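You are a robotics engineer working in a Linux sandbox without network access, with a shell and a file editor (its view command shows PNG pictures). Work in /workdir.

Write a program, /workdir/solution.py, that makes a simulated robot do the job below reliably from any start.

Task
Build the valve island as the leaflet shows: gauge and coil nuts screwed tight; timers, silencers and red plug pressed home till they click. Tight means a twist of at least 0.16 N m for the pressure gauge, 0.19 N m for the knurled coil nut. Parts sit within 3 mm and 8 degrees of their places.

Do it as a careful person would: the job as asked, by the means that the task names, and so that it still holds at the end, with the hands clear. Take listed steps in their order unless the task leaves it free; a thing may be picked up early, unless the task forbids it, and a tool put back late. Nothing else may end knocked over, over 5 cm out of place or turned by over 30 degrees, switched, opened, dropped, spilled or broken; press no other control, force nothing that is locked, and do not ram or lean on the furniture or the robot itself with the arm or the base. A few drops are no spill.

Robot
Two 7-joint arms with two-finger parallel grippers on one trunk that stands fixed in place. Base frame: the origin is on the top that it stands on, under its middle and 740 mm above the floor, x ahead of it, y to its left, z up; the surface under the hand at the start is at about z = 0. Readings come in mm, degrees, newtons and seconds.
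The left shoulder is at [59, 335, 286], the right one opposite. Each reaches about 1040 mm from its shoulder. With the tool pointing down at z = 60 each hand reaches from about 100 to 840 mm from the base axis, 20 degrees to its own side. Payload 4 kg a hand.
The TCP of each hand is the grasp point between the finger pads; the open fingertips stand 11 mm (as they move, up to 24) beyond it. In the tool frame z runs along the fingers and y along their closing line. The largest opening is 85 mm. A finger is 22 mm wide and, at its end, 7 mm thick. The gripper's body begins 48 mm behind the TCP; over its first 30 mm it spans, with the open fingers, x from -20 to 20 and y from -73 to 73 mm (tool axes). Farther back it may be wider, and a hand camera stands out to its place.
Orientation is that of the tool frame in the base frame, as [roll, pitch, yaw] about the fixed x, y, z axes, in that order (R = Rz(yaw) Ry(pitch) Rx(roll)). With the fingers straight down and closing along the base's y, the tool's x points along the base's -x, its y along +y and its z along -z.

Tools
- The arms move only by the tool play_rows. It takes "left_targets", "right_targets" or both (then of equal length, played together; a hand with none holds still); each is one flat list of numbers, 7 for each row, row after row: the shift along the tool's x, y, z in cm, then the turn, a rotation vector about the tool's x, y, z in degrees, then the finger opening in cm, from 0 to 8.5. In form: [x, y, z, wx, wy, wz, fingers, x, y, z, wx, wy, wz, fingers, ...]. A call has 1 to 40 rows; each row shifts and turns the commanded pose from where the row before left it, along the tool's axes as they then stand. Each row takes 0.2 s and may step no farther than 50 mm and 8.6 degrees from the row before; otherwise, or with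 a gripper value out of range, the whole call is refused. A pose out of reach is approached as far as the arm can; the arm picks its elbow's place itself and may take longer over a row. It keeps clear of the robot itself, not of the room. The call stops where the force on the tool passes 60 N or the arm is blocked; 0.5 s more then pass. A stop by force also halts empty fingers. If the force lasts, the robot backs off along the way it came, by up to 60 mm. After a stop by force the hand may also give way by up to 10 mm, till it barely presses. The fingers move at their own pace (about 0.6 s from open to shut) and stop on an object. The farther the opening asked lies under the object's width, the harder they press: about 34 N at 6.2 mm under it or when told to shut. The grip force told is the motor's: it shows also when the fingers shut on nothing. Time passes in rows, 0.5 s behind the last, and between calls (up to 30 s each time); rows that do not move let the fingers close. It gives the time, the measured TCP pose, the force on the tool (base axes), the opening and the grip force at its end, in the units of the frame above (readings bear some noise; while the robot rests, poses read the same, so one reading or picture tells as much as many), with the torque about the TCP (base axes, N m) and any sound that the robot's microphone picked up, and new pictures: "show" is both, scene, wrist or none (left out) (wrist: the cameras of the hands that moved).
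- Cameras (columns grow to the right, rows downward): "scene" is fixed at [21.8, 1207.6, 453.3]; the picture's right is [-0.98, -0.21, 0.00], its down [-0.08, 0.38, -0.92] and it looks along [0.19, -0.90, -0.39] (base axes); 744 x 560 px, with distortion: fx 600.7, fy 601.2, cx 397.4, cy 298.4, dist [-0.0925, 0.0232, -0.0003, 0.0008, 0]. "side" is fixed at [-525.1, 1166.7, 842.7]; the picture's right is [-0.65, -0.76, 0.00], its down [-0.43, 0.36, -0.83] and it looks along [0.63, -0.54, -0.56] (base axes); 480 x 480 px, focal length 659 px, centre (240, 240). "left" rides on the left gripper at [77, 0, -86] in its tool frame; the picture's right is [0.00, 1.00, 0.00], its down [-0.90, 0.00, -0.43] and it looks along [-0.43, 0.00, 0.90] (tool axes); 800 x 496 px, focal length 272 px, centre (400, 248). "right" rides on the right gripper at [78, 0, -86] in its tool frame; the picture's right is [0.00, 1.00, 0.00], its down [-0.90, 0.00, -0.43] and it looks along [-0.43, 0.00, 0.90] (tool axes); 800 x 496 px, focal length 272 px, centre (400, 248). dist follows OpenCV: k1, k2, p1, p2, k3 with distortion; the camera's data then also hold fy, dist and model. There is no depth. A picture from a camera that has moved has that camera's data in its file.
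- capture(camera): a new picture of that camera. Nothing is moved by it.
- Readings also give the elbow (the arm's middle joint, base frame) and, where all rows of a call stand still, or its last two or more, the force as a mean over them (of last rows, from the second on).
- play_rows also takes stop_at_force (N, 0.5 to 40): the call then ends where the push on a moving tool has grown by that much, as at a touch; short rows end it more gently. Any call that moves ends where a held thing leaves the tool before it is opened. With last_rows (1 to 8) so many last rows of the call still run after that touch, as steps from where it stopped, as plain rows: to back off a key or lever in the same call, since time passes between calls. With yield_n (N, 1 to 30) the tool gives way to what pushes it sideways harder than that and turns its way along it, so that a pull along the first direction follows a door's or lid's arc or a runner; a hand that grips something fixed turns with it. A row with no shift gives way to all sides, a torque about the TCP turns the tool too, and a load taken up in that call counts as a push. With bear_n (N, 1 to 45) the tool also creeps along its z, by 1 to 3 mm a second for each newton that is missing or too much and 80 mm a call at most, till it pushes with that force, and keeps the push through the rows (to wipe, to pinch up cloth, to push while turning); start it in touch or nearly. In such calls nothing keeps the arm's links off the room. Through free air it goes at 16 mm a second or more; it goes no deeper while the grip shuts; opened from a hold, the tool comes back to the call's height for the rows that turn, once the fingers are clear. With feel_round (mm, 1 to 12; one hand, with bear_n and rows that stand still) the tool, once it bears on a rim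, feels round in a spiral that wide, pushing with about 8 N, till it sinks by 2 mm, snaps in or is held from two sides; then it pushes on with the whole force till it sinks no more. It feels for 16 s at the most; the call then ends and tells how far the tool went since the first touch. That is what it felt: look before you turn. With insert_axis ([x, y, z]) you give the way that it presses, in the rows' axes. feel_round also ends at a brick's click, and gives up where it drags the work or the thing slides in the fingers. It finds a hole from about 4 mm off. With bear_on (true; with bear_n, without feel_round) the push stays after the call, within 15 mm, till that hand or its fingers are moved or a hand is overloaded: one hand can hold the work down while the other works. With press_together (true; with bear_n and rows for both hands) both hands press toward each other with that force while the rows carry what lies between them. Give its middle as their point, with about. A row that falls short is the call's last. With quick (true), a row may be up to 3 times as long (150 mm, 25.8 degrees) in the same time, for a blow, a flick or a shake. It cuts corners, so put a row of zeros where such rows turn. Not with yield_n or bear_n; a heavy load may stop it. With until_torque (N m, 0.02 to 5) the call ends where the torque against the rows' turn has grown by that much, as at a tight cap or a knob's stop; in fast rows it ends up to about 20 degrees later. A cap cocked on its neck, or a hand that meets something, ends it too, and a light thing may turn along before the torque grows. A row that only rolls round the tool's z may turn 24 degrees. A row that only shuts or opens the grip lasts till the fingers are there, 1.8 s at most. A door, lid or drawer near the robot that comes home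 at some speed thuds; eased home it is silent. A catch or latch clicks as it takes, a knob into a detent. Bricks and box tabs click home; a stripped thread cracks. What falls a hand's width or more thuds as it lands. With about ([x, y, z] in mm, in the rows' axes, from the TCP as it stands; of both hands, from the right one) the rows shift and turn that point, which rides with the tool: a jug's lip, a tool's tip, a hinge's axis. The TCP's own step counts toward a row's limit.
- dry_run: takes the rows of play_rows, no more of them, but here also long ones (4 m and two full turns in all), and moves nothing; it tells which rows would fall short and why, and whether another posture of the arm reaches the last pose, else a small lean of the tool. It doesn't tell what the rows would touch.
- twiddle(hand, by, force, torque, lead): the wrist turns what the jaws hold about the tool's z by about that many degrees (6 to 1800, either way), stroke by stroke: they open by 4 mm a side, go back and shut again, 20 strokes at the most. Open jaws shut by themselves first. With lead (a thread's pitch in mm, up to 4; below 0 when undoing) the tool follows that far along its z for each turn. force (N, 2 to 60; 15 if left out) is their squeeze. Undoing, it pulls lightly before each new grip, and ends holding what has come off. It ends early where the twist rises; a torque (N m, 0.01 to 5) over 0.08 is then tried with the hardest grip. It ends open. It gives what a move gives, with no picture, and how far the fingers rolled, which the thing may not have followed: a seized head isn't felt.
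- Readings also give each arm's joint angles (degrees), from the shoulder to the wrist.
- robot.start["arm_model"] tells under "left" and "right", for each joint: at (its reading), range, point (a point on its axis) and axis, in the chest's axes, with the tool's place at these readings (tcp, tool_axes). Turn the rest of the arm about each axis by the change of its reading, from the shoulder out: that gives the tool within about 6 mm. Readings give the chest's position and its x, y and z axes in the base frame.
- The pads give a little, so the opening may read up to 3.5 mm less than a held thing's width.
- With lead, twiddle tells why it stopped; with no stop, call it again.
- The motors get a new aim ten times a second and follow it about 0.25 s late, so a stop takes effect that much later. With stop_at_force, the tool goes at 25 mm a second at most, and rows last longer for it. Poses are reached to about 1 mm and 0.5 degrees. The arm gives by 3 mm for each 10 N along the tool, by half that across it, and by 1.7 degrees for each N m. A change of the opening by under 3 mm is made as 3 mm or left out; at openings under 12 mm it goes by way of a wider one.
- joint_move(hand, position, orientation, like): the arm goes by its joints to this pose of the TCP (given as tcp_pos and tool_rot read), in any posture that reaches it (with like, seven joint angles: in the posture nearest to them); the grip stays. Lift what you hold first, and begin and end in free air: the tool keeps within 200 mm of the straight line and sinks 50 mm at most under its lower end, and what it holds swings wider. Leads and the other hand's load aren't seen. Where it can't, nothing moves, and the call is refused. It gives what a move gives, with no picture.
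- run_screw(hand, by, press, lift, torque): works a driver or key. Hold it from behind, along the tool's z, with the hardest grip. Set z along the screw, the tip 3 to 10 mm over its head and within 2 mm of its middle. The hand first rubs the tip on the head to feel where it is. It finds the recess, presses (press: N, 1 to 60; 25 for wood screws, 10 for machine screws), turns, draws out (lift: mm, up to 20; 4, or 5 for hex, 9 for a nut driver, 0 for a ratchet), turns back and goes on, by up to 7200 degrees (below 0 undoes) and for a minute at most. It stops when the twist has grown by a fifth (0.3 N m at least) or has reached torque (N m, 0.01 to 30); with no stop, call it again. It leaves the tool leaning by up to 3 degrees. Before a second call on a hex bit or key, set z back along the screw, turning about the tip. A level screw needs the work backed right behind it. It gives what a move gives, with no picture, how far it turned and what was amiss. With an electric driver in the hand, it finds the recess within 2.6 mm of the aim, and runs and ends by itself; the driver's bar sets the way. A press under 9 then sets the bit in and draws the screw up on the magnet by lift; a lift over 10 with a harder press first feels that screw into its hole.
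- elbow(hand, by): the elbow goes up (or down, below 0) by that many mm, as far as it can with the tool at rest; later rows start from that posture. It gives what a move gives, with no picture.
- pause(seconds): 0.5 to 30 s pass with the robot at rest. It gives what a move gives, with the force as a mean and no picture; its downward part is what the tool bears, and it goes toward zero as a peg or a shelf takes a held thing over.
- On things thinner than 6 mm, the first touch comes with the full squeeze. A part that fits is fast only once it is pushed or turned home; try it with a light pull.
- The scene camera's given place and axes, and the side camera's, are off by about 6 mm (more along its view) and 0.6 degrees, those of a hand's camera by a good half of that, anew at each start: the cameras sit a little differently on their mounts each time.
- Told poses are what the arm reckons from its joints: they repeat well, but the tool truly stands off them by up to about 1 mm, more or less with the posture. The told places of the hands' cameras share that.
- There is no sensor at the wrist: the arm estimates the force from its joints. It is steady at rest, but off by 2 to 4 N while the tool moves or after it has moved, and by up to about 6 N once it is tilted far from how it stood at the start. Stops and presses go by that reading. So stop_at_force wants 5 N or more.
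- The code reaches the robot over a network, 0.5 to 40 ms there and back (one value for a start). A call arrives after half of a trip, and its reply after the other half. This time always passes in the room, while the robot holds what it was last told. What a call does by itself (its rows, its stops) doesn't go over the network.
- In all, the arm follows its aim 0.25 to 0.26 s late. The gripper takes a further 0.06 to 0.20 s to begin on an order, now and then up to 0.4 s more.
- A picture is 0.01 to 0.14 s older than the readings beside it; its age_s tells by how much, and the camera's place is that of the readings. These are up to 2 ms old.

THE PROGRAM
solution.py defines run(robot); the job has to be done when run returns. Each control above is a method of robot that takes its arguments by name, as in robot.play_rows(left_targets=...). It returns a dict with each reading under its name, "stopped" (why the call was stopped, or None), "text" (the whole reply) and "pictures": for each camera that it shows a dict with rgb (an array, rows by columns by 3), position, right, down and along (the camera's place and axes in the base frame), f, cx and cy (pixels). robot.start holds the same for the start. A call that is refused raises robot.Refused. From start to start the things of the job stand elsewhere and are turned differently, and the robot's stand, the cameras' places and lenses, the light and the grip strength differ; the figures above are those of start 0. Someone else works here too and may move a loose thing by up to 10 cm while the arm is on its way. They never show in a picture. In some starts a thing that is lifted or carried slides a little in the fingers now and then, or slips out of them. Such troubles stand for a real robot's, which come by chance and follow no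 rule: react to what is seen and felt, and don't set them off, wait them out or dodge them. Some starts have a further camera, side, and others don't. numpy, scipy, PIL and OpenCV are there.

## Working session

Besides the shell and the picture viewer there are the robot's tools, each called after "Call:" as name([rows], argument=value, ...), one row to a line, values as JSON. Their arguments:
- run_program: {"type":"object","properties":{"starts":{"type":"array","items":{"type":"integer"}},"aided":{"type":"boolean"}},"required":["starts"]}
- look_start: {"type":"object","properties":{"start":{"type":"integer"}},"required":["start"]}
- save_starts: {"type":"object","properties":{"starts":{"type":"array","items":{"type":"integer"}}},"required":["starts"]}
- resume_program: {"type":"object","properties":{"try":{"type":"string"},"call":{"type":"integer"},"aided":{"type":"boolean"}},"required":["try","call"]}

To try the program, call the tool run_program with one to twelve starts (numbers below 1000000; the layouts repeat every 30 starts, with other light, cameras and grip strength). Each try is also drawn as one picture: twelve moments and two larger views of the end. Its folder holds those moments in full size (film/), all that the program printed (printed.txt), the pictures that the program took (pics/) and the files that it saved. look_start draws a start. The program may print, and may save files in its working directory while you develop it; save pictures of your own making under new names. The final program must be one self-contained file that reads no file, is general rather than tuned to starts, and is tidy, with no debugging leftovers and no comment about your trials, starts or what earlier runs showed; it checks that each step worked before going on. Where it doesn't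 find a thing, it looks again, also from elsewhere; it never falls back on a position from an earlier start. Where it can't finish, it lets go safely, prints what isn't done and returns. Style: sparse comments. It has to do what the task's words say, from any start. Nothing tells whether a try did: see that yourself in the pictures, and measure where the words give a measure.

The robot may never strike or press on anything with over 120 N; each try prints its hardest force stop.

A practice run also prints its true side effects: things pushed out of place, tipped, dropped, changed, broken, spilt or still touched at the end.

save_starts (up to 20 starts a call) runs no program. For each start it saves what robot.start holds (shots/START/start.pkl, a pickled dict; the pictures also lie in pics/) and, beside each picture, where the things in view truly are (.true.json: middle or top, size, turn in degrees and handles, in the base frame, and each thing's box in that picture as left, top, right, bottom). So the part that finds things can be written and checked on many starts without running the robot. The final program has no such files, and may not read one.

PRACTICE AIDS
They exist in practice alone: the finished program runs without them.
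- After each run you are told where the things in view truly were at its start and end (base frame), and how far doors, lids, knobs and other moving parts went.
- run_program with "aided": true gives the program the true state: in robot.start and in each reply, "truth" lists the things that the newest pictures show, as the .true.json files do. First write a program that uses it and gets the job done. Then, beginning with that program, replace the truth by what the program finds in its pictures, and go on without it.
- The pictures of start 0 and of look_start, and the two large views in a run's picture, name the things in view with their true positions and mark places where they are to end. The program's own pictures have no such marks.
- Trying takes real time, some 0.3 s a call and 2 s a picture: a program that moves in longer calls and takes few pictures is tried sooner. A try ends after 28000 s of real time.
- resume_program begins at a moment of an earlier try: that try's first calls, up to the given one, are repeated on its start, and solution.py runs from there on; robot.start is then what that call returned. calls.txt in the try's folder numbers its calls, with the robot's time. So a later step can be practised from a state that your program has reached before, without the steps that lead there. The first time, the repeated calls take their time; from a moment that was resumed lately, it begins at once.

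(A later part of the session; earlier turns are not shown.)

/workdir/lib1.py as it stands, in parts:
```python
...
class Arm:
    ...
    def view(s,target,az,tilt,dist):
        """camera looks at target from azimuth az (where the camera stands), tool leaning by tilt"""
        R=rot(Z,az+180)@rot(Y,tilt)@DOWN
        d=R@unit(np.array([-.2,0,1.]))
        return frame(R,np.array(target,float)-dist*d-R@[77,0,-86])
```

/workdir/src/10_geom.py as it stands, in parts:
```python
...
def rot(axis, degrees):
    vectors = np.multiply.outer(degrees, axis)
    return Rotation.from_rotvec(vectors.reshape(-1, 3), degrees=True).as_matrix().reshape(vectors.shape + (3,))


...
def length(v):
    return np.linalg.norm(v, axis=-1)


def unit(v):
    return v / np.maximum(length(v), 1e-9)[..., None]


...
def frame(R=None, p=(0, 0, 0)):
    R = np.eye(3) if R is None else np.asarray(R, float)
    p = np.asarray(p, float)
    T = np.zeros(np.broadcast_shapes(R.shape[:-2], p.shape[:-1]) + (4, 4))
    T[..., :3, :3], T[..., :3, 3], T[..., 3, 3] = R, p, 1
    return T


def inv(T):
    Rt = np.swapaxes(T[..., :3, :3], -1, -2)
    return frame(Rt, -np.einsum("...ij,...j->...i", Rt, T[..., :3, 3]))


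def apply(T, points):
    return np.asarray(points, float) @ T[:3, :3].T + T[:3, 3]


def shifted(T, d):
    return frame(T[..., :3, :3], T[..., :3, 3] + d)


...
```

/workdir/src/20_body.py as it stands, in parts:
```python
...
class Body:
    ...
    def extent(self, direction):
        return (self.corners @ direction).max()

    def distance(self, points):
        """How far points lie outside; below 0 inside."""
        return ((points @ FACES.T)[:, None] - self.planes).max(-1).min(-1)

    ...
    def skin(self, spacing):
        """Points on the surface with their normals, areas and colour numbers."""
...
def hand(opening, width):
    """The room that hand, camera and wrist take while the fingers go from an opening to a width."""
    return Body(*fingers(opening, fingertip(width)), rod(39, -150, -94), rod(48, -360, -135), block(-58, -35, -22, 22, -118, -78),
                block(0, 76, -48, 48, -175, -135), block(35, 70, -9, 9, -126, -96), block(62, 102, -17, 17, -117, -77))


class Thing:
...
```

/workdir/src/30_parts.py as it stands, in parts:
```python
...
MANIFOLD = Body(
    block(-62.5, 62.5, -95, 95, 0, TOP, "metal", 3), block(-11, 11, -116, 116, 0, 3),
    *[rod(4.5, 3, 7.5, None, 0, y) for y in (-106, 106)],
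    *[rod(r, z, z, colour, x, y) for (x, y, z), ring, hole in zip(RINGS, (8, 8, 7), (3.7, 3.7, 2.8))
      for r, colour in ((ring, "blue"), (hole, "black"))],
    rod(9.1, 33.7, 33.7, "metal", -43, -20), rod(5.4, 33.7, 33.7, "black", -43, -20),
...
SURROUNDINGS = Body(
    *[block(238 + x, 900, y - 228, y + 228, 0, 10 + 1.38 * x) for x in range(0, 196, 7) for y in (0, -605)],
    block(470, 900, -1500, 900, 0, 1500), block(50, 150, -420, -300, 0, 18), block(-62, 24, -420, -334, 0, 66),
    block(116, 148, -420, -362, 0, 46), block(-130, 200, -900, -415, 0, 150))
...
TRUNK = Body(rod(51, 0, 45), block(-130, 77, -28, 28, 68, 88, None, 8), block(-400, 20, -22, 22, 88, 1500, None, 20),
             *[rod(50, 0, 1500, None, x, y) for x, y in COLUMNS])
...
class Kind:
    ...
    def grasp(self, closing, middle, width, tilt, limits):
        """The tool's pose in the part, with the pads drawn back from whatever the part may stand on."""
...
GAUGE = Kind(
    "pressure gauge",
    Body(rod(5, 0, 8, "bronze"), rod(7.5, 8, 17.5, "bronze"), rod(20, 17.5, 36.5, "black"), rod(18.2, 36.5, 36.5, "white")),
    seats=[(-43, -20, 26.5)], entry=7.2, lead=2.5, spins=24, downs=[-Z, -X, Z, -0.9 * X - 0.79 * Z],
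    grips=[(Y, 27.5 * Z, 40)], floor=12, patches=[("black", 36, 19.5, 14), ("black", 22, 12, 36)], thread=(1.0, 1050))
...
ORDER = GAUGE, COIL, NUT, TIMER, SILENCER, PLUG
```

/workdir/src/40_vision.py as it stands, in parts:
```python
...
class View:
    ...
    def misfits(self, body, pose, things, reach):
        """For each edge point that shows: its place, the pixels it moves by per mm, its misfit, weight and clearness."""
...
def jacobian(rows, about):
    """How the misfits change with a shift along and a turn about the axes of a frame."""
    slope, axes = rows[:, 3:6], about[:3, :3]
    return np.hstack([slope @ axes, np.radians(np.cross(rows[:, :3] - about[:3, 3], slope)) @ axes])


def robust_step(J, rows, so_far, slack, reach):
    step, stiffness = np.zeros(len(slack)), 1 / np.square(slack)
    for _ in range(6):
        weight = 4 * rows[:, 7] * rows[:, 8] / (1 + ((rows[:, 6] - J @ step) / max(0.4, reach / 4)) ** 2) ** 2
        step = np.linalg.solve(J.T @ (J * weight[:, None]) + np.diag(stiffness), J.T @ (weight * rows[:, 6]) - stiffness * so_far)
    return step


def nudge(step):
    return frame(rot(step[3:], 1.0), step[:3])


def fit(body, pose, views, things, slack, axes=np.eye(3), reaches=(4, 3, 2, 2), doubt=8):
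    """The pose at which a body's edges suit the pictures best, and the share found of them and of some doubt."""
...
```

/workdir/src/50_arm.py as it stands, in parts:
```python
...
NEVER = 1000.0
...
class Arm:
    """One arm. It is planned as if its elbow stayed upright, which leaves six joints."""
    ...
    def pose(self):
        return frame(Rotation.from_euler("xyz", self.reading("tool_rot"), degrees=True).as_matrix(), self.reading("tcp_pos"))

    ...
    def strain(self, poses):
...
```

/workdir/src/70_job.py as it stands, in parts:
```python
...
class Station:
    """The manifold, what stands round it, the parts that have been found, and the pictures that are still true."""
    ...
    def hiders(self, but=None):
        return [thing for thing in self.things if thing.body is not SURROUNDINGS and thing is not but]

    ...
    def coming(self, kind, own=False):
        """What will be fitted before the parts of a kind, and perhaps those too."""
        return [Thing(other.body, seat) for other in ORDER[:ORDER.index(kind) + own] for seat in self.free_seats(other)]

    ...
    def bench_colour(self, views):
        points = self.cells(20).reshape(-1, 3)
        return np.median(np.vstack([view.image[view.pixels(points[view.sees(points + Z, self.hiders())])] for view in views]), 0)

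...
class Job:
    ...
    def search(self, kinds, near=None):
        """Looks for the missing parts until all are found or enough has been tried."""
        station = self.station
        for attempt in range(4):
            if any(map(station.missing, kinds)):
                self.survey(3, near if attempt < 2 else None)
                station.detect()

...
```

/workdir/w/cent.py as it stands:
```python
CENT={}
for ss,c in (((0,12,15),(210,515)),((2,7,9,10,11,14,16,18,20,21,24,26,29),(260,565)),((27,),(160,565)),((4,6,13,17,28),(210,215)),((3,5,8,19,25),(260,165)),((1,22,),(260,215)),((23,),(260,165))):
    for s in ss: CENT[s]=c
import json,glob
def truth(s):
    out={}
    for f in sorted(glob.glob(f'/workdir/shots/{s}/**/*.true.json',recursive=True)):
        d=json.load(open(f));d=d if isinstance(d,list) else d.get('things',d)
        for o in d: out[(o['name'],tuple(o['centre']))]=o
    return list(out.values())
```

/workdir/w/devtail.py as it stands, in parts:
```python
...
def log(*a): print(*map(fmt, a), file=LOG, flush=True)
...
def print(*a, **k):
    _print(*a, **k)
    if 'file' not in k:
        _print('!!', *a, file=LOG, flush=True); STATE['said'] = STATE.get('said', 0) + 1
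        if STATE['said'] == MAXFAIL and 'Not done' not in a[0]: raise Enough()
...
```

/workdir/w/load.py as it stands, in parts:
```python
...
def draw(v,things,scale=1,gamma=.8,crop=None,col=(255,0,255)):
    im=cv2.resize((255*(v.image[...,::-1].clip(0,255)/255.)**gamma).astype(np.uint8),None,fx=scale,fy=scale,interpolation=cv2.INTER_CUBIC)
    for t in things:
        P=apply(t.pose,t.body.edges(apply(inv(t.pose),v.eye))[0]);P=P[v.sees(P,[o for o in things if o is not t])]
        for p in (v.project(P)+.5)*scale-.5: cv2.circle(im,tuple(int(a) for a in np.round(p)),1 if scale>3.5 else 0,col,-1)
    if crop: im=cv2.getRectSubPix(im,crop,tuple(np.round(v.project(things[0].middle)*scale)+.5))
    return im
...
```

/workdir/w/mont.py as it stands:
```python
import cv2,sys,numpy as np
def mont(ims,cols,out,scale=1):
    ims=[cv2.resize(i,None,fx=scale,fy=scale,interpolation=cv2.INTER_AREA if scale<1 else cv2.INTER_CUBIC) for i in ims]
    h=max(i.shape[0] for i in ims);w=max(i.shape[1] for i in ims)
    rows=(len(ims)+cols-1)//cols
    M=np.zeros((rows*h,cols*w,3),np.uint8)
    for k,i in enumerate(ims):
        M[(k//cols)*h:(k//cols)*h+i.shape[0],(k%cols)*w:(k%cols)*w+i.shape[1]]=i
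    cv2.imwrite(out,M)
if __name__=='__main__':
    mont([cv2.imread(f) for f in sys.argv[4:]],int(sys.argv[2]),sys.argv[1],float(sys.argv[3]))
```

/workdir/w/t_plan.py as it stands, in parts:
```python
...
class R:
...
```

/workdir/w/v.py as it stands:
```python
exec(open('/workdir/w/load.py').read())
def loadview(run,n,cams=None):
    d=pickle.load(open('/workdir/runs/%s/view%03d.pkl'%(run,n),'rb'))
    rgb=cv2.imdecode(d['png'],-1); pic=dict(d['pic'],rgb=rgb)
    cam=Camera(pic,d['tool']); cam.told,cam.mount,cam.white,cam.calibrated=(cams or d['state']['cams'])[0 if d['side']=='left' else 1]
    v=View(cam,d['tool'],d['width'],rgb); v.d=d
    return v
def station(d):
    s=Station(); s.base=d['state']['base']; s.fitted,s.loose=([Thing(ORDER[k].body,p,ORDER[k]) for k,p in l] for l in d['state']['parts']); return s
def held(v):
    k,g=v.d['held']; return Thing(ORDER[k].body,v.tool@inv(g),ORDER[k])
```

```bash
cd /workdir && sed -n '1120,1340p' runs/018_start28/log.txt | grep -v '^     ' | grep -v '^view' | cut -c1-220 | tail -95
```

```text
   . 462 t1088 r n1 [151.2,137.3,67.1] e [0.0,0.0,0.0] 0.1 F [-0.6,1.1,2.3] Tz -0.29 w 15.20 q [62,60,-62,109,87,82,32]
let go at -1.23 True
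   . 463 t1088 r n1 [151.1,137.2,67.0] e [-0.1,-0.1,-0.1] 0.1 F [-0.8,0.8,1.4] Tz -0.28 w 21.20 q [62,60,-62,109,87,82,32]
   . 464 t1090 r n2 [151.5,137.5,122.4] e [0.3,0.2,0.3] 0.1 F [-0.4,2.4,-0.7] Tz -0.28 w 21.20 q [59,55,-67,107,81,85,38]
== checkpoint 464 fitted 11 cpu 48
pick right silencer [241.64,435.15,7.8] cost 101.17 <[242.4, 437.4, 26.4] z[0.04, 0.34, -0.94] x[0.11, 0.93, 0.34]> [76.0,69.0,43.0,3.0,48.0,-9.0] 50 5
   . 465 t1096 r n25 [243.2,437.6,83.4] e [0.8,0.2,2.0] 0.1 F [-0.8,0.7,0.2] Tz -0.19 w 55.20 q [62,74,-59,40,60,64,-13]
confirm silencer [-1.09,0.19,0.04] 0.46 0.52
   . 467 t1097 r n1 [242.2,438.5,70.1] e [0.9,0.9,1.7] 0.3 F [-0.4,1.0,-0.3] Tz -0.19 w 55.20 q [62,75,-58,40,61,62,-14]
   . 468 t1099 r n6 [241.3,436.7,39.8] e [0.8,0.0,1.1] 0.3 F [-1.6,0.4,1.6] Tz -0.26 w 55.20 q [61,77,-56,42,61,59,-16]
   . 469 t1100 r n2 [241.2,437.8,31.3] e [0.7,0.3,1.0] 0.3 F [-1.6,0.4,0.3] Tz -0.13 w 55.20 q [61,78,-56,42,62,59,-16]
   . 470 t1100 r n1 [241.9,437.5,26.5] e [1.3,0.2,1.1] 0.3 F [-1.6,0.1,1.2] Tz -0.14 w 55.20 q [61,78,-56,42,62,58,-16]
   . 471 t1102 r n1 [241.2,438.0,27.3] e [0.6,0.7,1.9] 0.4 F [-1.8,0.4,3.4] Tz -0.12 w 50.80 q [62,78,-56,42,62,58,-16]
put False <[287.6, -37.5, 7.8] z[0.87, 0.5, 0.0] x[-0.0, -0.0, 1.0]> cost 72.48 <[307.1, -23.1, 27.3] z[-0.24, 0.24, -0.94] x[-0.66, 0.66, 0.34]> [36.0,40.0,116.0,39.0,33.0,-134.0]
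   . 472 t1107 r n17 [307.1,-23.1,73.2] e [0.0,-0.0,0.9] 0.3 F [-0.8,-1.0,0.7] Tz -0.22 w 50.80 q [-8,68,-80,114,60,56,39]
   truth in hand [0.27,-0.72,0.32] 105.00 90
in hand [0.08,-0.4,-0.55] [0.19,0.26,-0.27] 21.63 [-2.62,-0.01,2.61] [0.13,-40.51,-0.16] 18.35 
   . 474 t1108 r n1 [307.0,-23.2,72.7] e [-0.1,-0.1,0.4] 0.4 F [-0.5,-0.8,0.7] Tz -0.28 w 50.80 q [-8,67,-80,114,60,56,39]
   . 475 t1109 r n1 [307.1,-22.6,52.0] e [-0.1,0.0,0.5] 0.3 F [0.3,0.1,1.3] Tz 0.01 w 50.80 q [-7,69,-77,115,63,54,38]
   . 476 t1110 r n4 [307.5,-22.1,33.0] e [0.3,0.7,0.6] 0.3 F [0.2,0.4,1.0] Tz -0.30 w 50.80 q [-6,70,-75,115,65,52,37]
   . 477 t1112 r n6 [307.5,-23.2,27.1] e [0.6,0.3,2.3] 0.3 F [-0.1,-1.0,4.7] Tz -0.22 w 50.80 q [-6,71,-75,115,66,52,37]
   . 478 t1113 r n1 [307.4,-23.1,27.1] e [0.5,0.4,2.3] 0.3 F [0.0,-0.2,0.7] Tz -0.22 w 56.40 q [-6,71,-75,115,66,52,37]
   . 479 t1114 r n2 [308.1,-22.7,80.4] e [1.2,0.8,0.6] 0.5 F [-1.0,0.4,-1.3] Tz -0.31 w 56.40 q [-8,66,-80,114,59,57,40]
== checkpoint 479 fitted 11 cpu 50
pick left silencer [308.99,-25.72,7.85] cost 48.02 <[327.4, -15.0, 27.8] z[-0.61, -0.35, -0.71] x[-0.61, -0.36, 0.7]> [-27.0,57.0,93.0,-41.0,65.0,152.0] 15.40 10
   . 480 t1120 r n22 [353.5,-500.0,399.4] e [-1.0,0.2,-0.6] 0.5 F [-0.2,1.1,0.3] Tz -0.07 w 56.40 q [-93,16,-81,85,15,92,-17]
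   . 481 t1124 l n13 [233.7,227.3,221.8] e [0.3,-1.3,2.2] 0.2 F [-0.7,0.6,-0.2] Tz 0.06 w 85.20 q [-35,1,-49,126,-11,65,-38]
   . 483 t1127 l n12 [222.3,191.2,221.7] e [-1.0,-0.2,2.1] 0.1 F [1.0,0.8,0.8] Tz 0.06 w 85.20 q [-15,17,-73,120,17,72,-7]
   . 485 t1130 l n12 [185.1,200.5,222.4] e [-1.0,-1.1,2.8] 0.4 F [-0.1,-0.1,0.1] Tz 0.03 w 85.20 q [-25,27,-120,134,36,74,35]
   . 487 t1138 l n35 [220.2,195.4,222.1] e [-0.8,-0.5,1.8] 0.4 F [0.0,0.6,0.8] Tz 0.04 w 85.20 q [-98,9,-139,130,7,57,-164]
   . 489 t1139 l n3 [228.7,179.9,134.7] e [-1.1,-0.7,2.7] 0.4 F [-0.4,2.1,0.7] Tz 0.02 w 85.20 q [-104,-9,-135,138,-12,36,-142]
   . 491 t1142 l n12 [198.4,207.7,141.1] e [-0.5,-0.9,2.2] 0.5 F [-0.7,0.3,-0.1] Tz -0.01 w 85.20 q [-134,-9,-146,139,-21,47,-25]
   . 493 t1147 l n20 [214.6,225.1,140.7] e [-1.4,-1.0,1.8] 0.6 F [-1.1,0.5,0.2] Tz 0.02 w 85.20 q [-101,-6,-149,142,18,38,58]
calibrated <[209.3, 214.9, -0.1] z[0.0, -0.0, 1.0] x[1.0, -0.0, -0.0]> -0.28 [-0.59,0.94,-1.47] [0.42,-0.2,-0.22] 0.57 [158.69,156.79,148.68]
   . 495 t1150 l n12 [326.2,-16.4,86.4] e [-1.2,-1.4,3.6] 0.6 F [1.0,2.4,-1.6] Tz 0.24 w 25.60 q [-142,-52,-158,92,-49,81,159]
confirm silencer [0.05,1.36,0.09] 0.46 0.49
   . 497 t1151 l n1 [327.1,-14.6,73.3] e [-0.5,-0.8,3.5] 0.3 F [0.1,1.3,-2.2] Tz 0.14 w 25.60 q [-142,-53,-158,92,-50,80,160]
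   . 498 t1153 l n7 [327.0,-14.3,42.1] e [-1.0,-1.4,3.8] 0.4 F [0.9,1.6,-1.0] Tz 0.23 w 25.60 q [-142,-57,-159,92,-52,78,162]
   . 499 t1154 l n2 [327.2,-14.1,32.9] e [-1.4,-1.7,3.9] 0.4 F [-0.3,0.2,-1.3] Tz 0.27 w 25.60 q [-142,-58,-159,92,-52,78,163]
   . 500 t1155 l n2 [327.6,-12.8,27.9] e [-1.4,-0.8,4.0] 0.4 F [0.0,1.0,-1.7] Tz 0.06 w 25.60 q [-143,-58,-160,92,-51,77,163]
   . 501 t1156 l n1 [327.5,-12.8,27.9] e [-1.5,-0.8,4.0] 0.4 F [0.0,1.1,-1.8] Tz 0.06 w 0.00 q [-143,-58,-160,92,-52,77,163]
   . 502 t1157 l n1 [327.5,-12.8,27.9] e [-1.5,-0.8,4.0] 0.4 F [0.1,1.0,-1.8] Tz 0.06 w 26.00 q [-143,-58,-160,92,-52,77,163]
trouble 
!! Trying again: the silencer isn't between the fingers.
   . 503 t1158 l n2 [327.5,-13.1,83.2] e [-1.5,-1.1,4.3] 0.4 F [-0.3,2.1,-3.1] Tz 0.17 w 26.00 q [-142,-52,-158,92,-50,82,160]
== checkpoint 503 fitted 11 cpu 51
   . 504 t1162 l n14 [366.8,8.8,145.0] e [-1.3,-0.7,4.2] 0.6 F [-0.7,0.8,0.8] Tz 0.01 w 26.00 q [-96,-50,-116,88,-32,75,72]
   . 506 t1164 l n5 [186.7,46.8,140.3] e [-1.4,-0.2,2.9] 0.4 F [-0.9,-0.5,0.3] Tz -0.11 w 26.00 q [-65,-30,-108,124,-37,52,70]
   . 508 t1167 l n12 [373.5,213.7,144.1] e [-1.1,0.0,3.1] 0.4 F [-0.7,0.3,-0.8] Tz 0.00 w 26.00 q [-120,-50,-101,107,-44,83,35]
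found silencer [319.39,26.61,7.83] <[300.7, 11.0, 7.8] z[0.77, 0.64, 0.0] x[-0.0, -0.0, 1.0]> 0.50
pick left silencer [319.39,26.61,7.83] cost 33.67 <[335.8, 40.3, 27.7] z[-0.54, -0.45, -0.71] x[-0.55, -0.45, 0.7]> [-19.0,54.0,102.0,-44.0,60.0,156.0] 15.40 10
   . 510 t1173 l n20 [334.9,39.0,86.0] e [-0.9,-1.3,3.3] 0.6 F [0.3,2.0,-1.3] Tz 0.22 w 26.00 q [-148,-49,-155,102,-52,79,164]
confirm silencer [0.99,-0.35,0.04] 0.09 0.52
   . 512 t1174 l n1 [335.8,38.4,73.5] e [-1.0,-1.6,3.8] 0.5 F [-0.1,1.9,-1.9] Tz 0.23 w 26.00 q [-148,-51,-155,102,-53,78,165]
   . 513 t1176 l n7 [337.0,39.9,41.4] e [-0.8,-1.6,3.5] 0.5 F [0.0,2.0,-2.3] Tz 0.15 w 26.00 q [-149,-55,-156,102,-55,76,168]
   . 514 t1176 l n2 [336.5,40.4,33.2] e [-1.1,-1.2,4.0] 0.4 F [0.4,1.0,-2.3] Tz 0.10 w 26.00 q [-149,-55,-157,102,-55,75,169]
   . 515 t1177 l n2 [337.5,39.9,27.3] e [-0.4,-1.3,3.6] 0.4 F [0.5,1.1,-1.9] Tz 0.29 w 26.00 q [-149,-56,-157,101,-55,74,169]
   . 516 t1178 l n1 [337.4,39.9,27.2] e [-0.5,-1.3,3.5] 0.5 F [0.4,1.2,-1.5] Tz 0.28 w 15.60 q [-149,-56,-157,101,-55,74,169]
put True <[167.1, 288.3, 21.6] z[0.0, -0.0, 1.0] x[1.0, -0.0, -0.0]> cost 18.21 <[176.9, 304.9, 67.8] z[-0.36, -0.61, -0.71] x[0.36, 0.61, -0.71]> [36.0,41.0,138.0,-24.0,45.0,-0.0]
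   . 517 t1185 l n31 [176.3,304.3,92.9] e [-0.6,-0.6,1.1] 0.5 F [-0.2,0.1,-2.6] Tz 0.19 w 15.60 q [-171,-66,-102,136,-42,89,54]
   truth in hand [0.57,1.46,-0.15] 65.00 0
in hand [-0.31,-0.31,0.14] [-0.02,-1.21,0.02] 13.91 [-6.07,-0.24,6.37] [-0.02,-9.47,0.02] 14.22 
local base [-0.3,-1.19,0.06] 0.29
   . 519 t1186 l n1 [176.4,304.4,94.0] e [-0.5,-0.5,2.2] 0.4 F [0.1,1.1,-3.4] Tz 0.14 w 15.60 q [-170,-65,-101,137,-42,89,54]
   . 520 t1187 l n3 [176.2,304.3,85.6] e [-1.1,-0.6,1.8] 0.4 F [-0.2,0.0,-1.5] Tz 0.13 w 15.60 q [-171,-67,-102,137,-43,88,55]
   . 521 t1188 l n2 [177.0,304.5,82.9] e [-0.9,-0.4,2.2] 0.4 F [-0.2,0.3,-1.4] Tz 0.14 w 15.60 q [-171,-67,-102,137,-44,88,55]
   . 522 t1189 l n10 [177.1,304.7,82.9] e [-0.7,0.0,13.1] 0.4 F [0.6,0.4,-2.4] Tz 0.01 w 15.60 q [-171,-67,-102,137,-44,88,55] STOP the force on the tool changed by as 
enter [0.23,0.4,2.89]
   . 523 t1206 l n3 [177.1,304.6,80.1] e [0.0,-0.1,-2.8] 0.8 F [0.1,-0.7,3.5] Tz -0.13 w 15.20 q [-171,-67,-104,137,-44,88,55] the left tool went since the first touch: [0.0, 0.0, -2.8]
enter [-0.05,-0.1,0.29]
   . 524 t1223 l n3 [174.7,304.7,73.2] e [-2.4,0.1,-5.5] 2.2 F [3.8,-1.9,4.2] Tz -0.13 w 15.20 q [-172,-68,-104,139,-46,86,57] the left tool went since the first touch: [-2.4, 0.3, -7.0]
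enter [-1.13,0.73,-7.13]
   . 525 t1226 l n12 [173.3,303.9,62.4] e [-1.4,-0.8,5.3] 0.7 F [0.3,-2.2,18.0] Tz 0.16 w 15.60 q [-173,-70,-106,139,-48,86,58]
   . 526 t1227 l n1 [172.9,304.8,62.3] e [-0.4,0.9,-0.1] 0.4 F [2.2,0.4,1.5] Tz 0.14 w 15.60 q [-173,-70,-105,139,-48,86,57]
let go at -5.87 False
   . 527 t1228 l n1 [172.8,304.7,62.3] e [-0.5,0.8,-0.1] 0.5 F [0.5,0.0,-2.5] Tz 0.11 w 21.60 q [-173,-70,-105,139,-48,86,57]
   . 528 t1229 l n2 [172.4,304.1,116.4] e [-0.9,0.2,-1.0] 0.6 F [0.8,0.3,-2.8] Tz -0.08 w 21.60 q [-169,-61,-97,138,-38,89,52]
local base [-0.45,-1.59,0.24] 0.39
height silencer [-0.05,0.03,-0.81] 0.05 0.00
   . 530 t1231 l n6 [171.1,289.8,184.3] e [-0.6,-0.3,-0.8] 0.4 F [0.1,0.8,-1.5] Tz 0.04 w 21.60 q [-112,-48,-56,139,-29,86,46]
local base [-0.89,-0.59,-0.24] 0.56
height silencer [0.04,0.06,-2.25] 0.04 0.10
trouble 
!! Trying again: the silencer didn't stay on its seat.
== checkpoint 531 fitted 11 cpu 53
   . 532 t1233 l n4 [191.1,325.0,212.2] e [-0.8,0.7,-0.4] 0.5 F [-0.4,-0.6,-0.7] Tz -0.15 w 21.60 q [-129,-46,-53,135,-28,92,33]
   . 534 t1235 l n8 [193.3,215.3,139.5] e [-1.3,0.8,-1.5] 0.7 F [-0.6,2.5,-0.6] Tz 0.16 w 21.60 q [-95,-58,-72,135,-43,88,51]
   . 536 t1240 l n16 [186.0,211.6,139.9] e [-0.7,0.2,-1.1] 0.4 F [-0.1,0.9,0.4] Tz -0.04 w 21.60 q [-50,-32,-85,141,-23,46,103]
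found silencer [160.78,287.27,41.22] <[171.2, 309.2, 43.0] z[-0.43, -0.9, -0.07] x[-0.03, -0.06, 1.0]> 0.38
pick right silencer [160.78,287.27,41.22] cost 1052.07 <[152.3, 269.4, 61.4] z[0.24, 0.51, -0.83] x[0.35, 0.75, 0.56]> [88.0,43.0,107.0,-101.0,13.0,121.0] 15.40 10
trouble 
!! Trying again: there is no way to take the silencer where it lies.
   . 538 t1248 l n26 [212.5,624.8,359.7] e [93.4,-39.8,-40.3] 25.8 F [0.3,0.0,-1.0] Tz -0.06 w 21.60 q [-176,-20,-89,92,-17,88,33]
   . 539 t1253 l n23 [187.6,210.8,139.1] e [0.9,-0.6,-1.9] 0.2 F [0.5,-0.3,0.7] Tz 0.00 w 21.60 q [-72,-10,-124,141,9,40,60]
!! Not done: 1 of 2, silencer.
```

```bash
cd /workdir && sed -n '1150,1192p' runs/018_start17/log.txt | grep -v '^     ' | grep -v '^view' | cut -c1-220 | tail -12; grep -E "^found|calibrated" runs/018_start17/log.txt | cut -c1-160 | grep -E "plug|calib"; cat w/load.py
```

```text
enter [-0.19,-0.16,-8.37]
   . 439 t992 l n12 [177.3,305.4,61.1] e [0.3,0.6,6.4] 1.1 F [3.6,-5.6,23.1] Tz -0.23 w 15.60 q [-72,60,-51,135,23,45,-59] heard: snap
   . 440 t993 l n1 [177.4,305.2,61.0] e [0.1,-0.2,-0.1] 0.3 F [0.2,-10.9,1.1] Tz -0.20 w 15.60 q [-72,60,-51,135,23,45,-59]
let go at -4.51 True
   . 441 t994 l n1 [177.4,305.1,61.0] e [0.1,-0.3,-0.1] 0.3 F [-2.0,-3.1,1.0] Tz -0.27 w 20.80 q [-72,60,-50,135,23,45,-59]
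   . 442 t995 l n2 [176.3,306.5,115.5] e [-1.0,1.1,-0.6] 0.4 F [-0.3,-3.8,-1.1] Tz -0.42 w 20.80 q [-77,52,-59,135,15,54,-57]
== checkpoint 442 fitted 12 cpu 76
pick right red plug [279.24,432.98,6.5] cost 1041.37 <[284.0, 406.0, 19.2] z[-0.17, 0.95, -0.26] x[0.05, -0.26, -0.97]> [58.0,75.0,83.0,132.0,60.0,16.0] 13.40 10
trouble 
!! Trying again: there is no way to take the red plug where it lies.
   . 443 t997 l n2 [176.1,306.8,170.6] e [-1.2,1.4,-0.5] 0.4 F [-1.9,-3.1,-2.3] Tz -0.25 w 20.80 q [-83,45,-68,132,7,63,-56]
== checkpoint 443 fitted 12 cpu 77
calibrated <[209.9, 214.7, 0.2] z[-0.0, 0.0, 1.0] x[1.0, -0.0, 0.0]> -0.19 [0.4,3.93,-0.73] [0.01,0.24,0.24] 0.61 [159.96,156.4,145.22]
found red plug [279.24,432.98,6.5] <[276.5, 448.6, 6.5] z[0.17, -0.98, 0.0] x[-0.0, 0.0, 1.0]> 0.44
calibrated <[210.2, 215.0, -0.4] z[-0.0, 0.0, 1.0] x[1.0, -0.0, 0.0]> -0.21 [1.5,1.39,-0.07] [-0.02,-0.25,0.04] 0.59 [160.46,151.85,140.1]
import sys,glob,pickle,time
sys.path.insert(0,'/workdir/w')
from mont import mont
VERBOSE=0
def fmt(a):
    import numpy as np
    if isinstance(a,np.ndarray) and a.shape==(4,4): return '<%s z%s x%s>'%(a[:3,3].round(1).tolist(),a[:3,2].round(2).tolist(),a[:3,0].round(2).tolist())
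    if isinstance(a,np.ndarray): return str(a.astype(float).round(2).tolist())
    if isinstance(a,float): return '%.2f'%a
    return str(a)
def note(*a,quiet=False):
    if VERBOSE>quiet: print(*map(fmt,a))
for f in sorted(glob.glob('/workdir/src/*.py')): exec(compile(open(f).read(),f,'exec'))
exec(open('/workdir/w/cent.py').read())
np.set_printoptions(suppress=True,precision=2,linewidth=160)
def draw(v,things,scale=1,gamma=.8,crop=None,col=(255,0,255)):
    im=cv2.resize((255*(v.image[...,::-1].clip(0,255)/255.)**gamma).astype(np.uint8),None,fx=scale,fy=scale,interpolation=cv2.INTER_CUBIC)
    for t in things:
        P=apply(t.pose,t.body.edges(apply(inv(t.pose),v.eye))[0]);P=P[v.sees(P,[o for o in things if o is not t])]
        for p in (v.project(P)+.5)*scale-.5: cv2.circle(im,tuple(int(a) for a in np.round(p)),1 if scale>3.5 else 0,col,-1)
    if crop: im=cv2.getRectSubPix(im,crop,tuple(np.round(v.project(things[0].middle)*scale)+.5))
    return im
def oldviews(files):
    cam=None;V=[]
    for f in files:
        d=pickle.load(open('/workdir/runs/'+f+'.pkl','rb'));tool=d['tool'] if 'tool' in d else frame(d['R'],d['p'])
        cam=cam or Camera(d['pic'],tool);V.append(View(cam,tool,d.get('width',85),d['pic']['rgb']))
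    return cam,V
```

```bash
cd /workdir && cat > w/stat_enter.py <<'E'
import sys,glob,re
for f in sorted(sum([glob.glob('/workdir/runs/%s_start*/log.txt'%r) for r in sys.argv[2:]],[])):
    kind=None;cur=[]
    for l in open(f):
        if l.startswith('pick'): kind=' '.join(l.split('[')[0].split()[1:])
        if l.startswith('put'): cur=[];tilt=re.findall(r'z\[(.*?)\]',l)[1].split(',')[2]
        if 'truth in hand' in l: cur.append('T'+l.split()[3])
        if l.startswith('local base'): cur.append('B'+''.join(l.split()[2:3])+l.split()[3])
        if l.startswith('enter'): cur.append(l.split()[1])
        if l.startswith('let go') or 'find its way' in l:
            if re.search(sys.argv[1],kind): print(f.split('/')[3][4:].replace('start',''),kind,tilt,*cur,' '.join(l.split()[3:]))
E
python w/stat_enter.py 'silencer|plug' 014 015 018; python w/stat_enter.py 'timer' 018
```

```text
22 left silencer  -0.5 T[-0.53,-0.11,0.25] B[0.86,0.56,-0.24]0.38 [0.43,0.02,-4.96] -1.39 True
22 right silencer  -0.71 T[0.46,0.07,-0.82] B[0.15,0.21,0.02]0.49 [0.34,-0.14,-4.28] 1.56 True
22 right red plug  -0.87 T[-3.55,0.29,7.66] B[0.09,-0.21,-0.14]0.56 [0.13,-0.32,-4.82] 7.22 False
24 left silencer  -0.71 T[-0.22,-0.42,-3.24] B[0.02,-0.79,-0.03]0.66 [-0.42,0.07,-4.89] 4.70 True
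24 left silencer  -0.5 T[0.51,-0.9,-1.27] B[0.26,-0.53,-0.41]0.41 [0.13,-0.0,-4.91] 3.23 True
24 left red plug  -0.71 T[-0.5,-0.09,1.03] B[0.43,0.11,-0.61]0.51 [0.03,-0.43,-5.16] 3.95 False
2 left silencer  -0.71 T[-0.12,-0.2,-0.86] B[0.65,0.02,-0.38]0.47 [-0.04,0.38,-8.35] -3.73 True
13 right silencer  -0.87 T[0.45,0.29,-1.14] B[-0.26,0.04,-0.29]0.45 [0.19,0.09,-8.64] 0.75 True
17 right silencer  -0.71 T[0.08,0.41,-0.08] B[-0.34,0.4,-0.13]0.43 [-0.28,0.04,2.16] [1.32,-1.28,-10.16] 0.11 True
17 left silencer  -0.71 T[0.03,0.12,-0.25] B[-0.16,0.04,-0.73]0.40 [-0.19,-0.16,-8.37] -4.51 True
28 right silencer  -0.87 T[0.96,-0.08,-0.61] B[0.74,-0.31,-0.22]0.39 [-0.02,0.21,3.82] [0.16,-0.18,-8.93] -1.23 True
28 left silencer  -0.71 T[0.57,1.46,-0.15] B[-0.3,-1.19,0.06]0.29 [0.23,0.4,2.89] [-0.05,-0.1,0.29] [-1.13,0.73,-7.13] -5.87 False
4 right silencer  -0.71 T[0.02,-0.43,-0.7] B[0.61,0.08,-0.24]0.36 [0.38,0.35,-1.35] [-0.05,-0.26,-9.93] 0.76 True
6 right silencer  -0.71 T[-0.94,0.74,-0.08] B[-0.04,0.0,-0.6]0.43 [-0.33,0.32,-7.4] -3.22 True
6 left silencer  -0.71 T[0.33,1.38,-0.83] B[-0.18,-0.54,0.26]0.40 [-0.2,-0.08,-8.21] -5.09 True
6 left red plug  -0.87 T[-0.22,-0.67,0.25] B[0.13,0.5,0.06]0.32 [-0.1,0.78,-8.17] 4.83 False
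13 right timer  -1.0 T[-0.05,-0.33,-0.01] B[-0.19,-0.01,-0.35]0.66 [-0.32,0.59,0.08] 0.48 True
13 right timer  -1.0 T[0.01,-0.63,-1.01] B[-0.16,0.2,-0.17]0.57 [-0.17,-0.11,0.43] 0.32 True
13 right timer  -1.0 T[0.16,-0.1,-0.22] B[-0.24,0.03,0.06]0.68 [-0.66,0.53,-0.22] -0.12 True
17 right timer  -1.0 T[0.52,0.03,-0.04] B[0.08,-0.28,-0.25]0.60 [-0.6,0.94,-0.45] 0.05 True
17 right timer  -1.0 T[0.11,-0.01,-0.31] B[-0.28,-0.16,-0.4]0.55 [-0.46,0.26,0.15] 0.15 True
17 right timer  -1.0 T[0.74,0.58,0.19] B[-0.14,-0.28,-0.71]0.53 [0.19,0.04,0.21] 0.61 True
28 right timer  -1.0 T[0.34,0.05,-0.05] B[0.31,0.2,-0.07]0.49 [1.24,-0.5,0.83] 0.34 True
28 right timer  -1.0 T[0.4,-0.71,-0.3] B[0.1,-0.19,-0.29]0.60 [0.29,-0.12,-0.13] -0.23 True
28 right timer  -1.0 T[-0.29,0.1,-0.42] B[0.39,0.14,-0.08]0.53 [0.2,0.11,-0.39] 0.91 True
4 right timer  -1.0 T[0.06,-0.32,0.12] B[0.49,-0.31,-0.28]0.52 [-1.05,0.49,-0.27] 0.64 True
4 right timer  -1.0 T[-0.41,-0.43,-0.66] B[-0.51,-0.26,-0.14]0.52 [-0.49,0.85,0.1] 0.50 True
4 right timer  -0.97 T[0.46,-0.62,-0.11] B[0.05,-0.05,-0.24]0.50 [-0.27,0.31,-0.4] -0.40 True
6 right timer  -1.0 T[1.09,-0.2,0.39] B[-0.16,-0.19,-0.21]0.66 [-0.24,0.41,0.28] -0.12 True
6 right timer  -1.0 T[-0.09,-0.1,-0.14] B[-0.22,0.03,-0.3]0.54 [-0.11,-0.36,-0.2] 0.30 True
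6 right timer  -1.0 T[0.68,0.07,-0.65] B[-0.2,0.1,-0.21]0.62 [-1.1,0.09,-0.27] 0.43 True
```

```bash
cd /workdir && cat > w/t_seat2.py <<'E'
__name__='x'
exec(open('/workdir/w/t_plan.py').read())
st=int(sys.argv[1]);k=ORDER[int(sys.argv[2])]
rb=R(st);arms=[Arm(rb,s) for s in ('left','right')]
S=Station();S.base=frame(p=[*CENT[st],0]);things=[t for t in S.things+S.coming(k) if t.body not in (SURROUNDINGS,TRUNK)]
seat=(S.base@k.seats)[-1]
H=hand(k.widths[0]+6,k.widths[0]);pts=H.skin(3)[0];pts=pts[pts[:,2]>-200]
limits=[(unit(-X),k.body.extent(-X)-2)]
for short in (5,8):
 for tilt in (25,30,35,45):
  g=k.grasp(Y,28.5*Z,13.4,tilt,limits);g2=k.grasp(Y,28.5*Z,13.4,-tilt,limits);out=[]
  for gg in (g,g2):
   for a in np.arange(0,360,5):
    t=shifted(seat,short*Z)@frame(rot(Z,a))@gg
    s=[float(x.strain(t)) for x in arms]
    if min(s)>=NEVER: continue
    P=apply(t,pts);P=P[P[:,2]<100]
    d=min(th.body.distance(apply(inv(th.pose),P)).min() for th in things)
    if d>0.5: out.append('%d%s%s:%.1f/%d'%(round(np.degrees(np.arctan2(-t[1,2],-t[0,2]))),'lr'[np.argmin(s)],'^' if t[2,0]>0 else 'v',d,min(s)))
  print(short,tilt,*out)
E
python w/t_seat2.py 4 5
```

```text
5 25 -150r^:1.5/3 -145r^:0.7/1 -125r^:0.7/0 -120r^:0.6/1 -115r^:0.7/3 -150rv:1.5/3 -145rv:0.7/1 -125rv:0.7/0 -120rv:0.6/1 -115rv:0.7/3 -100lv:2.8/3 -95lv:0.7/2
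5 30 -150r^:1.2/3 -150rv:1.2/3 -110lv:0.6/2 -105lv:0.6/1 -100lv:1.6/0
5 35 -150r^:1.2/3 -150rv:1.2/3 -100lv:0.7/0
5 45 -150r^:1.2/4 -150rv:1.2/4
8 25 15r^:1.1/0 20r^:1.1/0 25r^:1.1/0 30r^:1.0/0 -150r^:1.8/3 -145r^:1.2/1 -140r^:0.9/0 -135r^:0.9/0 -130r^:0.9/0 -125r^:1.2/0 -120r^:1.7/1 -115r^:2.0/3 -85r^:1.1/2 -80r^:1.1/1 -75r^:1.1/0 -70r^:1.1/0 -65r^:0.7/0 -35r^:1.1/0 -30r^:1.1/0 -25r^:1.1/0 -20r^:0.9/0 -150rv:1.8/3 -145rv:1.2/1 -140rv:0.9/0 -135rv:0.9/0 -130rv:0.9/0 -125rv:1.2/0 -120rv:1.7/1 -115rv:2.0/3 -100lv:3.8/3 -95lv:2.2/2 -90lv:1.1/1 -85lv:1.1/0 -80lv:1.1/0 -75lv:1.1/0 -70rv:1.1/0 -65rv:0.7/0 -35lv:1.1/0 -30lv:1.1/0 -25lv:1.1/0 -20lv:0.9/0 15rv:1.1/0 20rv:1.1/0 25rv:1.1/0 30rv:1.0/0
8 30 -150r^:1.6/3 -145r^:0.7/1 -120r^:0.9/3 -150rv:1.6/3 -145rv:0.7/1 -120rv:0.9/3 -110lv:0.9/2 -105lv:2.0/1 -100lv:3.1/0 -95lv:1.1/0
8 35 -150r^:1.4/3 -150rv:1.4/3 -105lv:1.3/0 -100lv:2.1/0 -95lv:1.0/0
8 45 -150r^:1.2/4 -150rv:1.2/4 -95lv:0.7/0
```

```bash
cd /workdir && cat > w/t1.py <<'E'
exec(open('/workdir/w/v.py').read())
V=[loadview('018_start4',n) for n in range(42,49)]
cam=V[0].camera
for v in V: v.camera=cam
S=station(V[0].d);cam.white=S.bench_colour(V)
things=[t for t in S.hiders() if t.body is not MANIFOLD]
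ims=[draw(v,[Thing(MANIFOLD,S.base)]+S.fitted,2,crop=(500,480)) for v in V[:6]]
cv2.imwrite('m.png',np.vstack([np.hstack(ims[:3]),np.hstack(ims[3:])]))
for v in V: print(fit(MANIFOLD,S.base,[v],things,(5,5,5,.01,.01,.01),reaches=(8,6,4,3,2,2)))
E
python w/t1.py | grep -E '\]\]\)|array' | head -0; python - <<'E'
exec(open('/workdir/w/t1.py').read().split('ims=')[0])
for v in V:
    p,s=fit(MANIFOLD,S.base,[v],things,(5,5,5,.01,.01,.01),reaches=(8,6,4,3,2,2));print(((p-S.base)[:3,3]@v.pose[:3,:3]).round(1),round(s,2))
E
```

```text
[-1.9 -3.7  0.4] 0.43
[ 3.3 -2.4  7.1] 0.36
[-1.1  2.  -5.8] 0.38
[ 2.  -1.  -8.8] 0.63
[-0.6 -0.1  1. ] 0.21
[-1.  -2.7  2.2] 0.25
[ 1.4 -0.9 -5. ] 0.27
```

View /workdir/m.png

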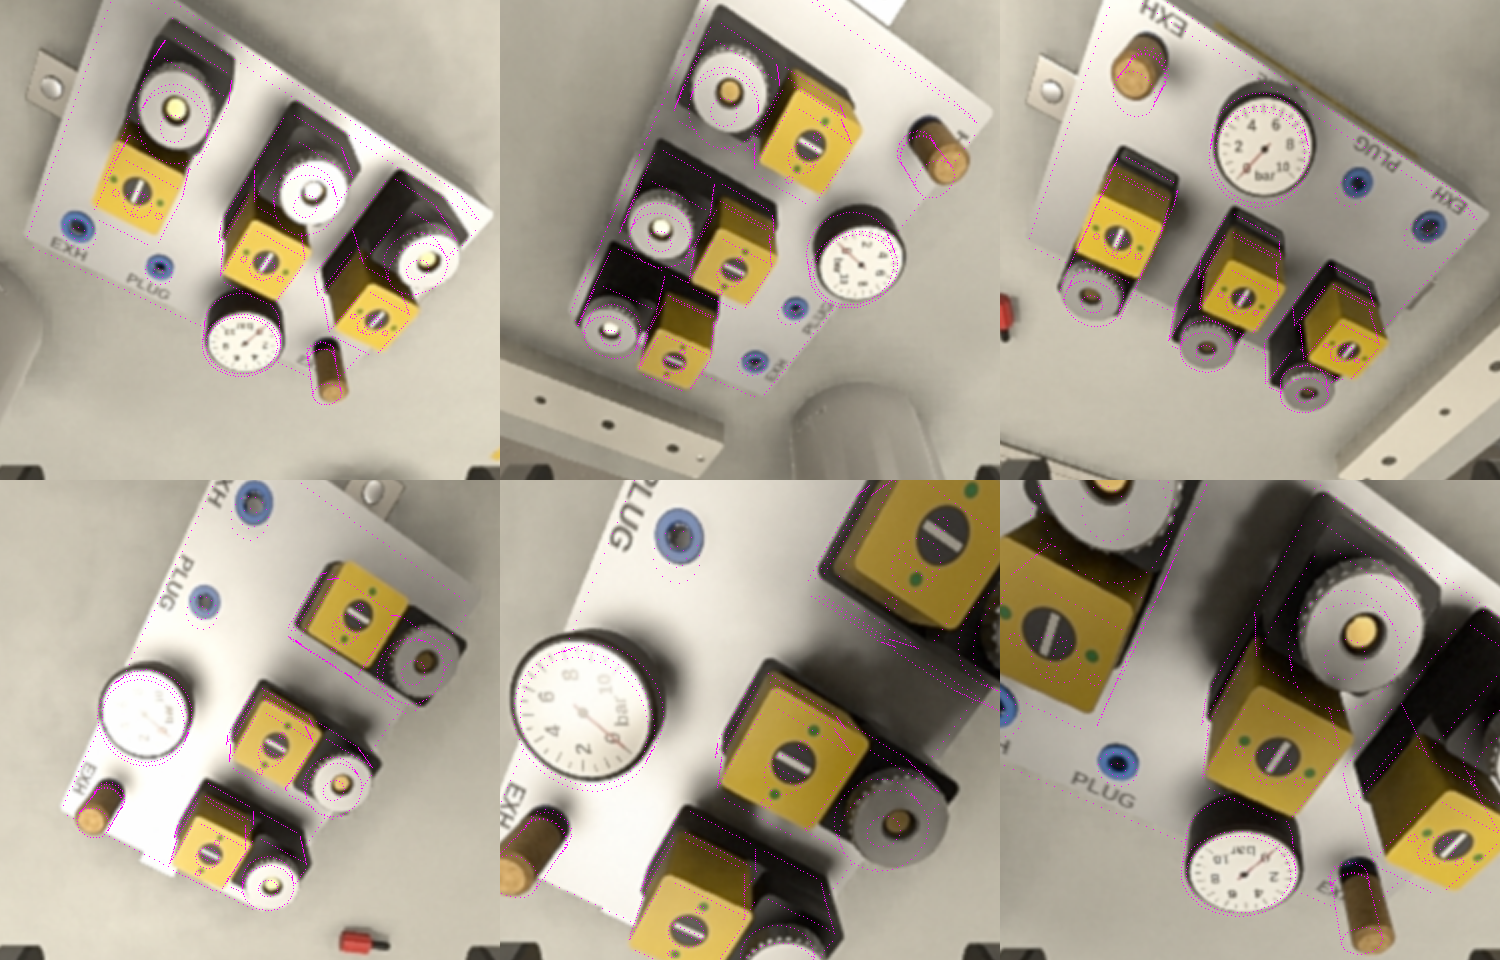

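```bash
cd /workdir && cat > w/t2.py <<'E'
exec(open('/workdir/w/v.py').read())
def cal(camera, views, base, things, slack, riders, z0):
    slack, so_far = np.array([3, 3, 6, 0.4, 0.4, 0.4, *slack]), np.zeros(12)
    camera.mount=camera.told@frame(p=z0*Z);so_far[2]=z0
    bodies=[(MANIFOLD,frame(),things)]+[(p.body,inv(base)@p.pose,[t for t in things if t is not p]+[Thing(MANIFOLD,base)]) for p in riders]
    for reach in (12, 10, 8, 6, 4, 3, 2, 2):
        rows = [np.vstack([view.misfits(b, base@T, th, reach) for b,T,th in bodies]) for view in views]
        J = [np.hstack([-jacobian(seen, view.pose), jacobian(seen, base)]) for seen, view in zip(rows, views)]
        step = robust_step(np.vstack(J), np.vstack(rows), so_far, slack, reach)
        camera.mount, base, so_far = camera.mount @ nudge(step[:6]), base @ nudge(step[6:]), so_far + step
    return base,so_far
for run,r,first in (('018_start4',range(42,49),0),('018_start4',range(1,8),1),('018_start1',range(33,40),0),('018_start12',range(1,8),1),('018_start13',range(1,8),1)):
  V=[loadview(run,n) for n in r]
  cam=V[0].camera
  for v in V: v.camera=cam
  S=station(V[0].d);cam.white=S.bench_colour(V)
  things=[t for t in S.hiders() if t.body is not MANIFOLD]
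  for riders in ([],S.fitted)[:1+bool(S.fitted)]:
    for z0 in (-8,0,8):
        t=time.time();b,s=cal(cam,V,S.base,things,(10, 10, 0.3, 0.05, 0.05, 2) if first else (1, 1, 0.3, 0.02, 0.02, 0.1),riders,z0)
        print(run,len(riders),z0,s[:6].round(2),b[:3,3].round(1),np.degrees(b[1,0]).round(2),round(fit(MANIFOLD,b,V,things,np.full(6,.01),reaches=(2,))[1],2),'%.1fs'%(time.time()-t))
E
python w/t2.py
```

```text
018_start4 0 -8 [ 9.36  1.33 -2.82 -0.04 -1.99 -1.04] [210.2 215.3   0.4] -0.46 0.25 0.3s
018_start4 0 0 [ 6.46 -3.13  0.21 -0.87 -0.96 -0.51] [210.1 215.7   0.5] -0.47 0.3 0.3s
018_start4 0 8 [-1.93  1.21  8.85 -0.05 -0.05  0.19] [210.  215.    0.2] -0.44 0.63 0.3s
018_start4 11 -8 [-1.92  1.15  8.28 -0.06  0.02 -0.09] [209.8 215.3   0.4] -0.46 0.49 1.9s
018_start4 11 0 [-2.13  1.38  8.46 -0.03  0.06 -0.08] [209.9 215.3   0.3] -0.51 0.48 1.9s
018_start4 11 8 [-2.14  1.41  8.44 -0.03  0.06 -0.08] [209.9 215.3   0.3] -0.51 0.48 1.8sTraceback (most recent call last):
  File "/workdir/w/t2.py", line 16, in <module>
    S=station(V[0].d);cam.white=S.bench_colour(V)
                                ~~~~~~~~~~~~~~^^^
  File "/workdir/src/70_job.py", line 42, in bench_colour
    points = self.cells(20).reshape(-1, 3)
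             ~~~~~~~~~~^^^^
  File "/workdir/src/70_job.py", line 39, in cells
    return apply(self.base, points).reshape(len(xs), len(ys), 3)
           ~~~~~^^^^^^^^^^^^^^^^^^^
  File "/workdir/src/10_geom.py", line 61, in apply
    return np.asarray(points, float) @ T[:3, :3].T + T[:3, 3]
                                       ~^^^^^^^^
TypeError: 'NoneType' object is not subscriptable
```

```bash
cd /workdir && grep -h "^confirm" runs/018_start*/log.txt | awk '{print $2,$NF}' | sort | awk '{a[$1]=a[$1]" "$2} END{for(k in a) print k,a[k]}'; sed -n '283,299p' runs/018_start13/log.txt | cut -c1-200; grep "^found pressure" runs/018_start13/log.txt | cut -c1-200; grep -A12 "^view 36" runs/018_start4/log.txt | grep judged | cut -c1-200; python - <<'E'
exec(open('/workdir/w/v.py').read())
v=loadview('018_start4',36);S=station(v.d);p=min(S.loose,key=lambda p:length(p.middle-[226,430,8]))
a=draw(v,[p],4,crop=(600,500))
import re
n=[int(l.split()[1]) for l in open('runs/018_start13/log.txt').readlines()[:298] if l.startswith('view')][-1]
v=loadview('018_start13',n);S=station(v.d);p=[p for p in S.loose if p.kind is GAUGE][0]
cv2.imwrite('m.png',np.hstack([a,draw(v,[p],2,crop=(800,500))]))
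E
```

```text
red  0.46 0.52 0.61
timer  0.45 0.47 0.53 0.53 0.56 0.59 0.60 0.60 0.61 0.63 0.64 0.65 0.67 0.68 0.68 0.72 0.72
pressure  0.02 0.36 0.42 0.44 0.45 0.46 0.46 0.49 0.50 0.50 0.56 0.63 0.67
silencer  0.28 0.34 0.40 0.43 0.43 0.44 0.45 0.46 0.46 0.47 0.48 0.48 0.49 0.50 0.52 0.52 0.52 0.55 0.56
coil  0.38 0.39 0.42 0.42 0.43 0.43 0.45 0.47 0.49 0.50 0.51 0.51 0.51 0.51 0.51 0.52 0.52 0.53 0.53 0.53 0.54 0.55 0.55 0.56 0.56 0.57 0.57 0.57 0.58 0.58 0.58 0.58 0.58 0.59 0.59 0.59 0.59 0.59 0.60 0.60 0.60 0.60 0.60 0.60 0.61 0.61 0.62 0.63 0.67 0.74 0.75
found silencer [137.99,301.84,7.93] <[136.5, 277.5, 7.6] z[0.06, 1.0, 0.01] x[-0.0, -0.01, 1.0]> 0.48
hemmed pressure gauge [119.5,119.19,18.34] 2.71 2.71
hemmed coil nut [287.74,251.91,7.05] 5.57 5.57
hemmed timer [288.13,111.98,15.25] 1.13 1.13
hemmed silencer [170.03,338.82,7.78] 21.55 24.76
hemmed red plug [174.43,93.67,6.5] 5.77 5.77
hemmed silencer [137.99,301.84,7.93] 1005.12 1005.12
== checkpoint 32 fitted 0 cpu 34
pick right pressure gauge [119.5,119.19,18.34] cost 6.24 <[119.1, 119.4, 41.1] z[0.02, -0.01, -1.0] x[-1.0, -0.01, -0.02]> [83.0,40.0,104.0,-2.0,36.0,-96.0] 40 10
   . 33 t104 r n5 [118.6,118.2,96.6] e [-0.5,-1.2,0.5] 0.1 F [-0.9,1.9,1.6] Tz -0.02 w 50.40 q [79,35,-6,102,6,44,92]
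view 16 <[118.6, 118.2, 96.6] z[0.02, -0.01, -1.0] x[-1.0, -0.01, -0.02]> [0.09,0.02,-0.12] [0.26,0.04,-0.25]
      judged pressure gauge <[121.0, 118.9, 0.1] z[-0.02, 0.01, 1.0] x[1.0, 0.01, 0.02]> 0.00 0.61
      judged pressure gauge <[126.5, 116.1, 0.1] z[-0.02, 0.01, 1.0] x[1.0, 0.01, 0.02]> 0.03 0.60
confirm pressure gauge [6.7,-2.87,0.0] 0.01 0.02
trouble 
!! Trying again: the pressure gauge isn't where it was seen.
   . 35 t105 r n2 [118.2,118.4,151.7] e [-0.9,-1.0,0.6] 0.1 F [0.1,-0.7,-0.4] Tz 0.01 w 50.40 q [79,30,-6,98,5,53,93]
found pressure gauge [119.5,119.19,18.34] <[119.8, 119.0, 0.1] z[-0.02, 0.01, 1.0] x[1.0, 0.01, 0.02]> 0.55
found pressure gauge [124.94,39.21,18.4] <[124.8, 39.3, 36.6] z[0.01, -0.01, -1.0] x[-1.0, -0.02, -0.01]> 0.54
      judged silencer <[249.9, 430.5, 7.8] z[-1.0, -0.0, -0.0] x[-0.0, 0.0, 1.0]> 0.28 1.00
      judged silencer <[249.9, 430.5, 7.8] z[-1.0, -0.0, -0.0] x[-0.0, 0.0, 1.0]> 0.28 1.00
      judged silencer <[220.1, 402.6, 7.8] z[0.0, 1.0, -0.0] x[0.0, 0.0, 1.0]> 0.17 0.63
      judged silencer <[219.5, 458.7, 7.8] z[-0.05, -1.0, -0.0] x[-0.0, -0.0, 1.0]> 0.06 0.60
      judged silencer <[193.3, 433.0, 7.8] z[0.99, -0.13, -0.0] x[0.0, -0.0, 1.0]> 0.08 0.43
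```

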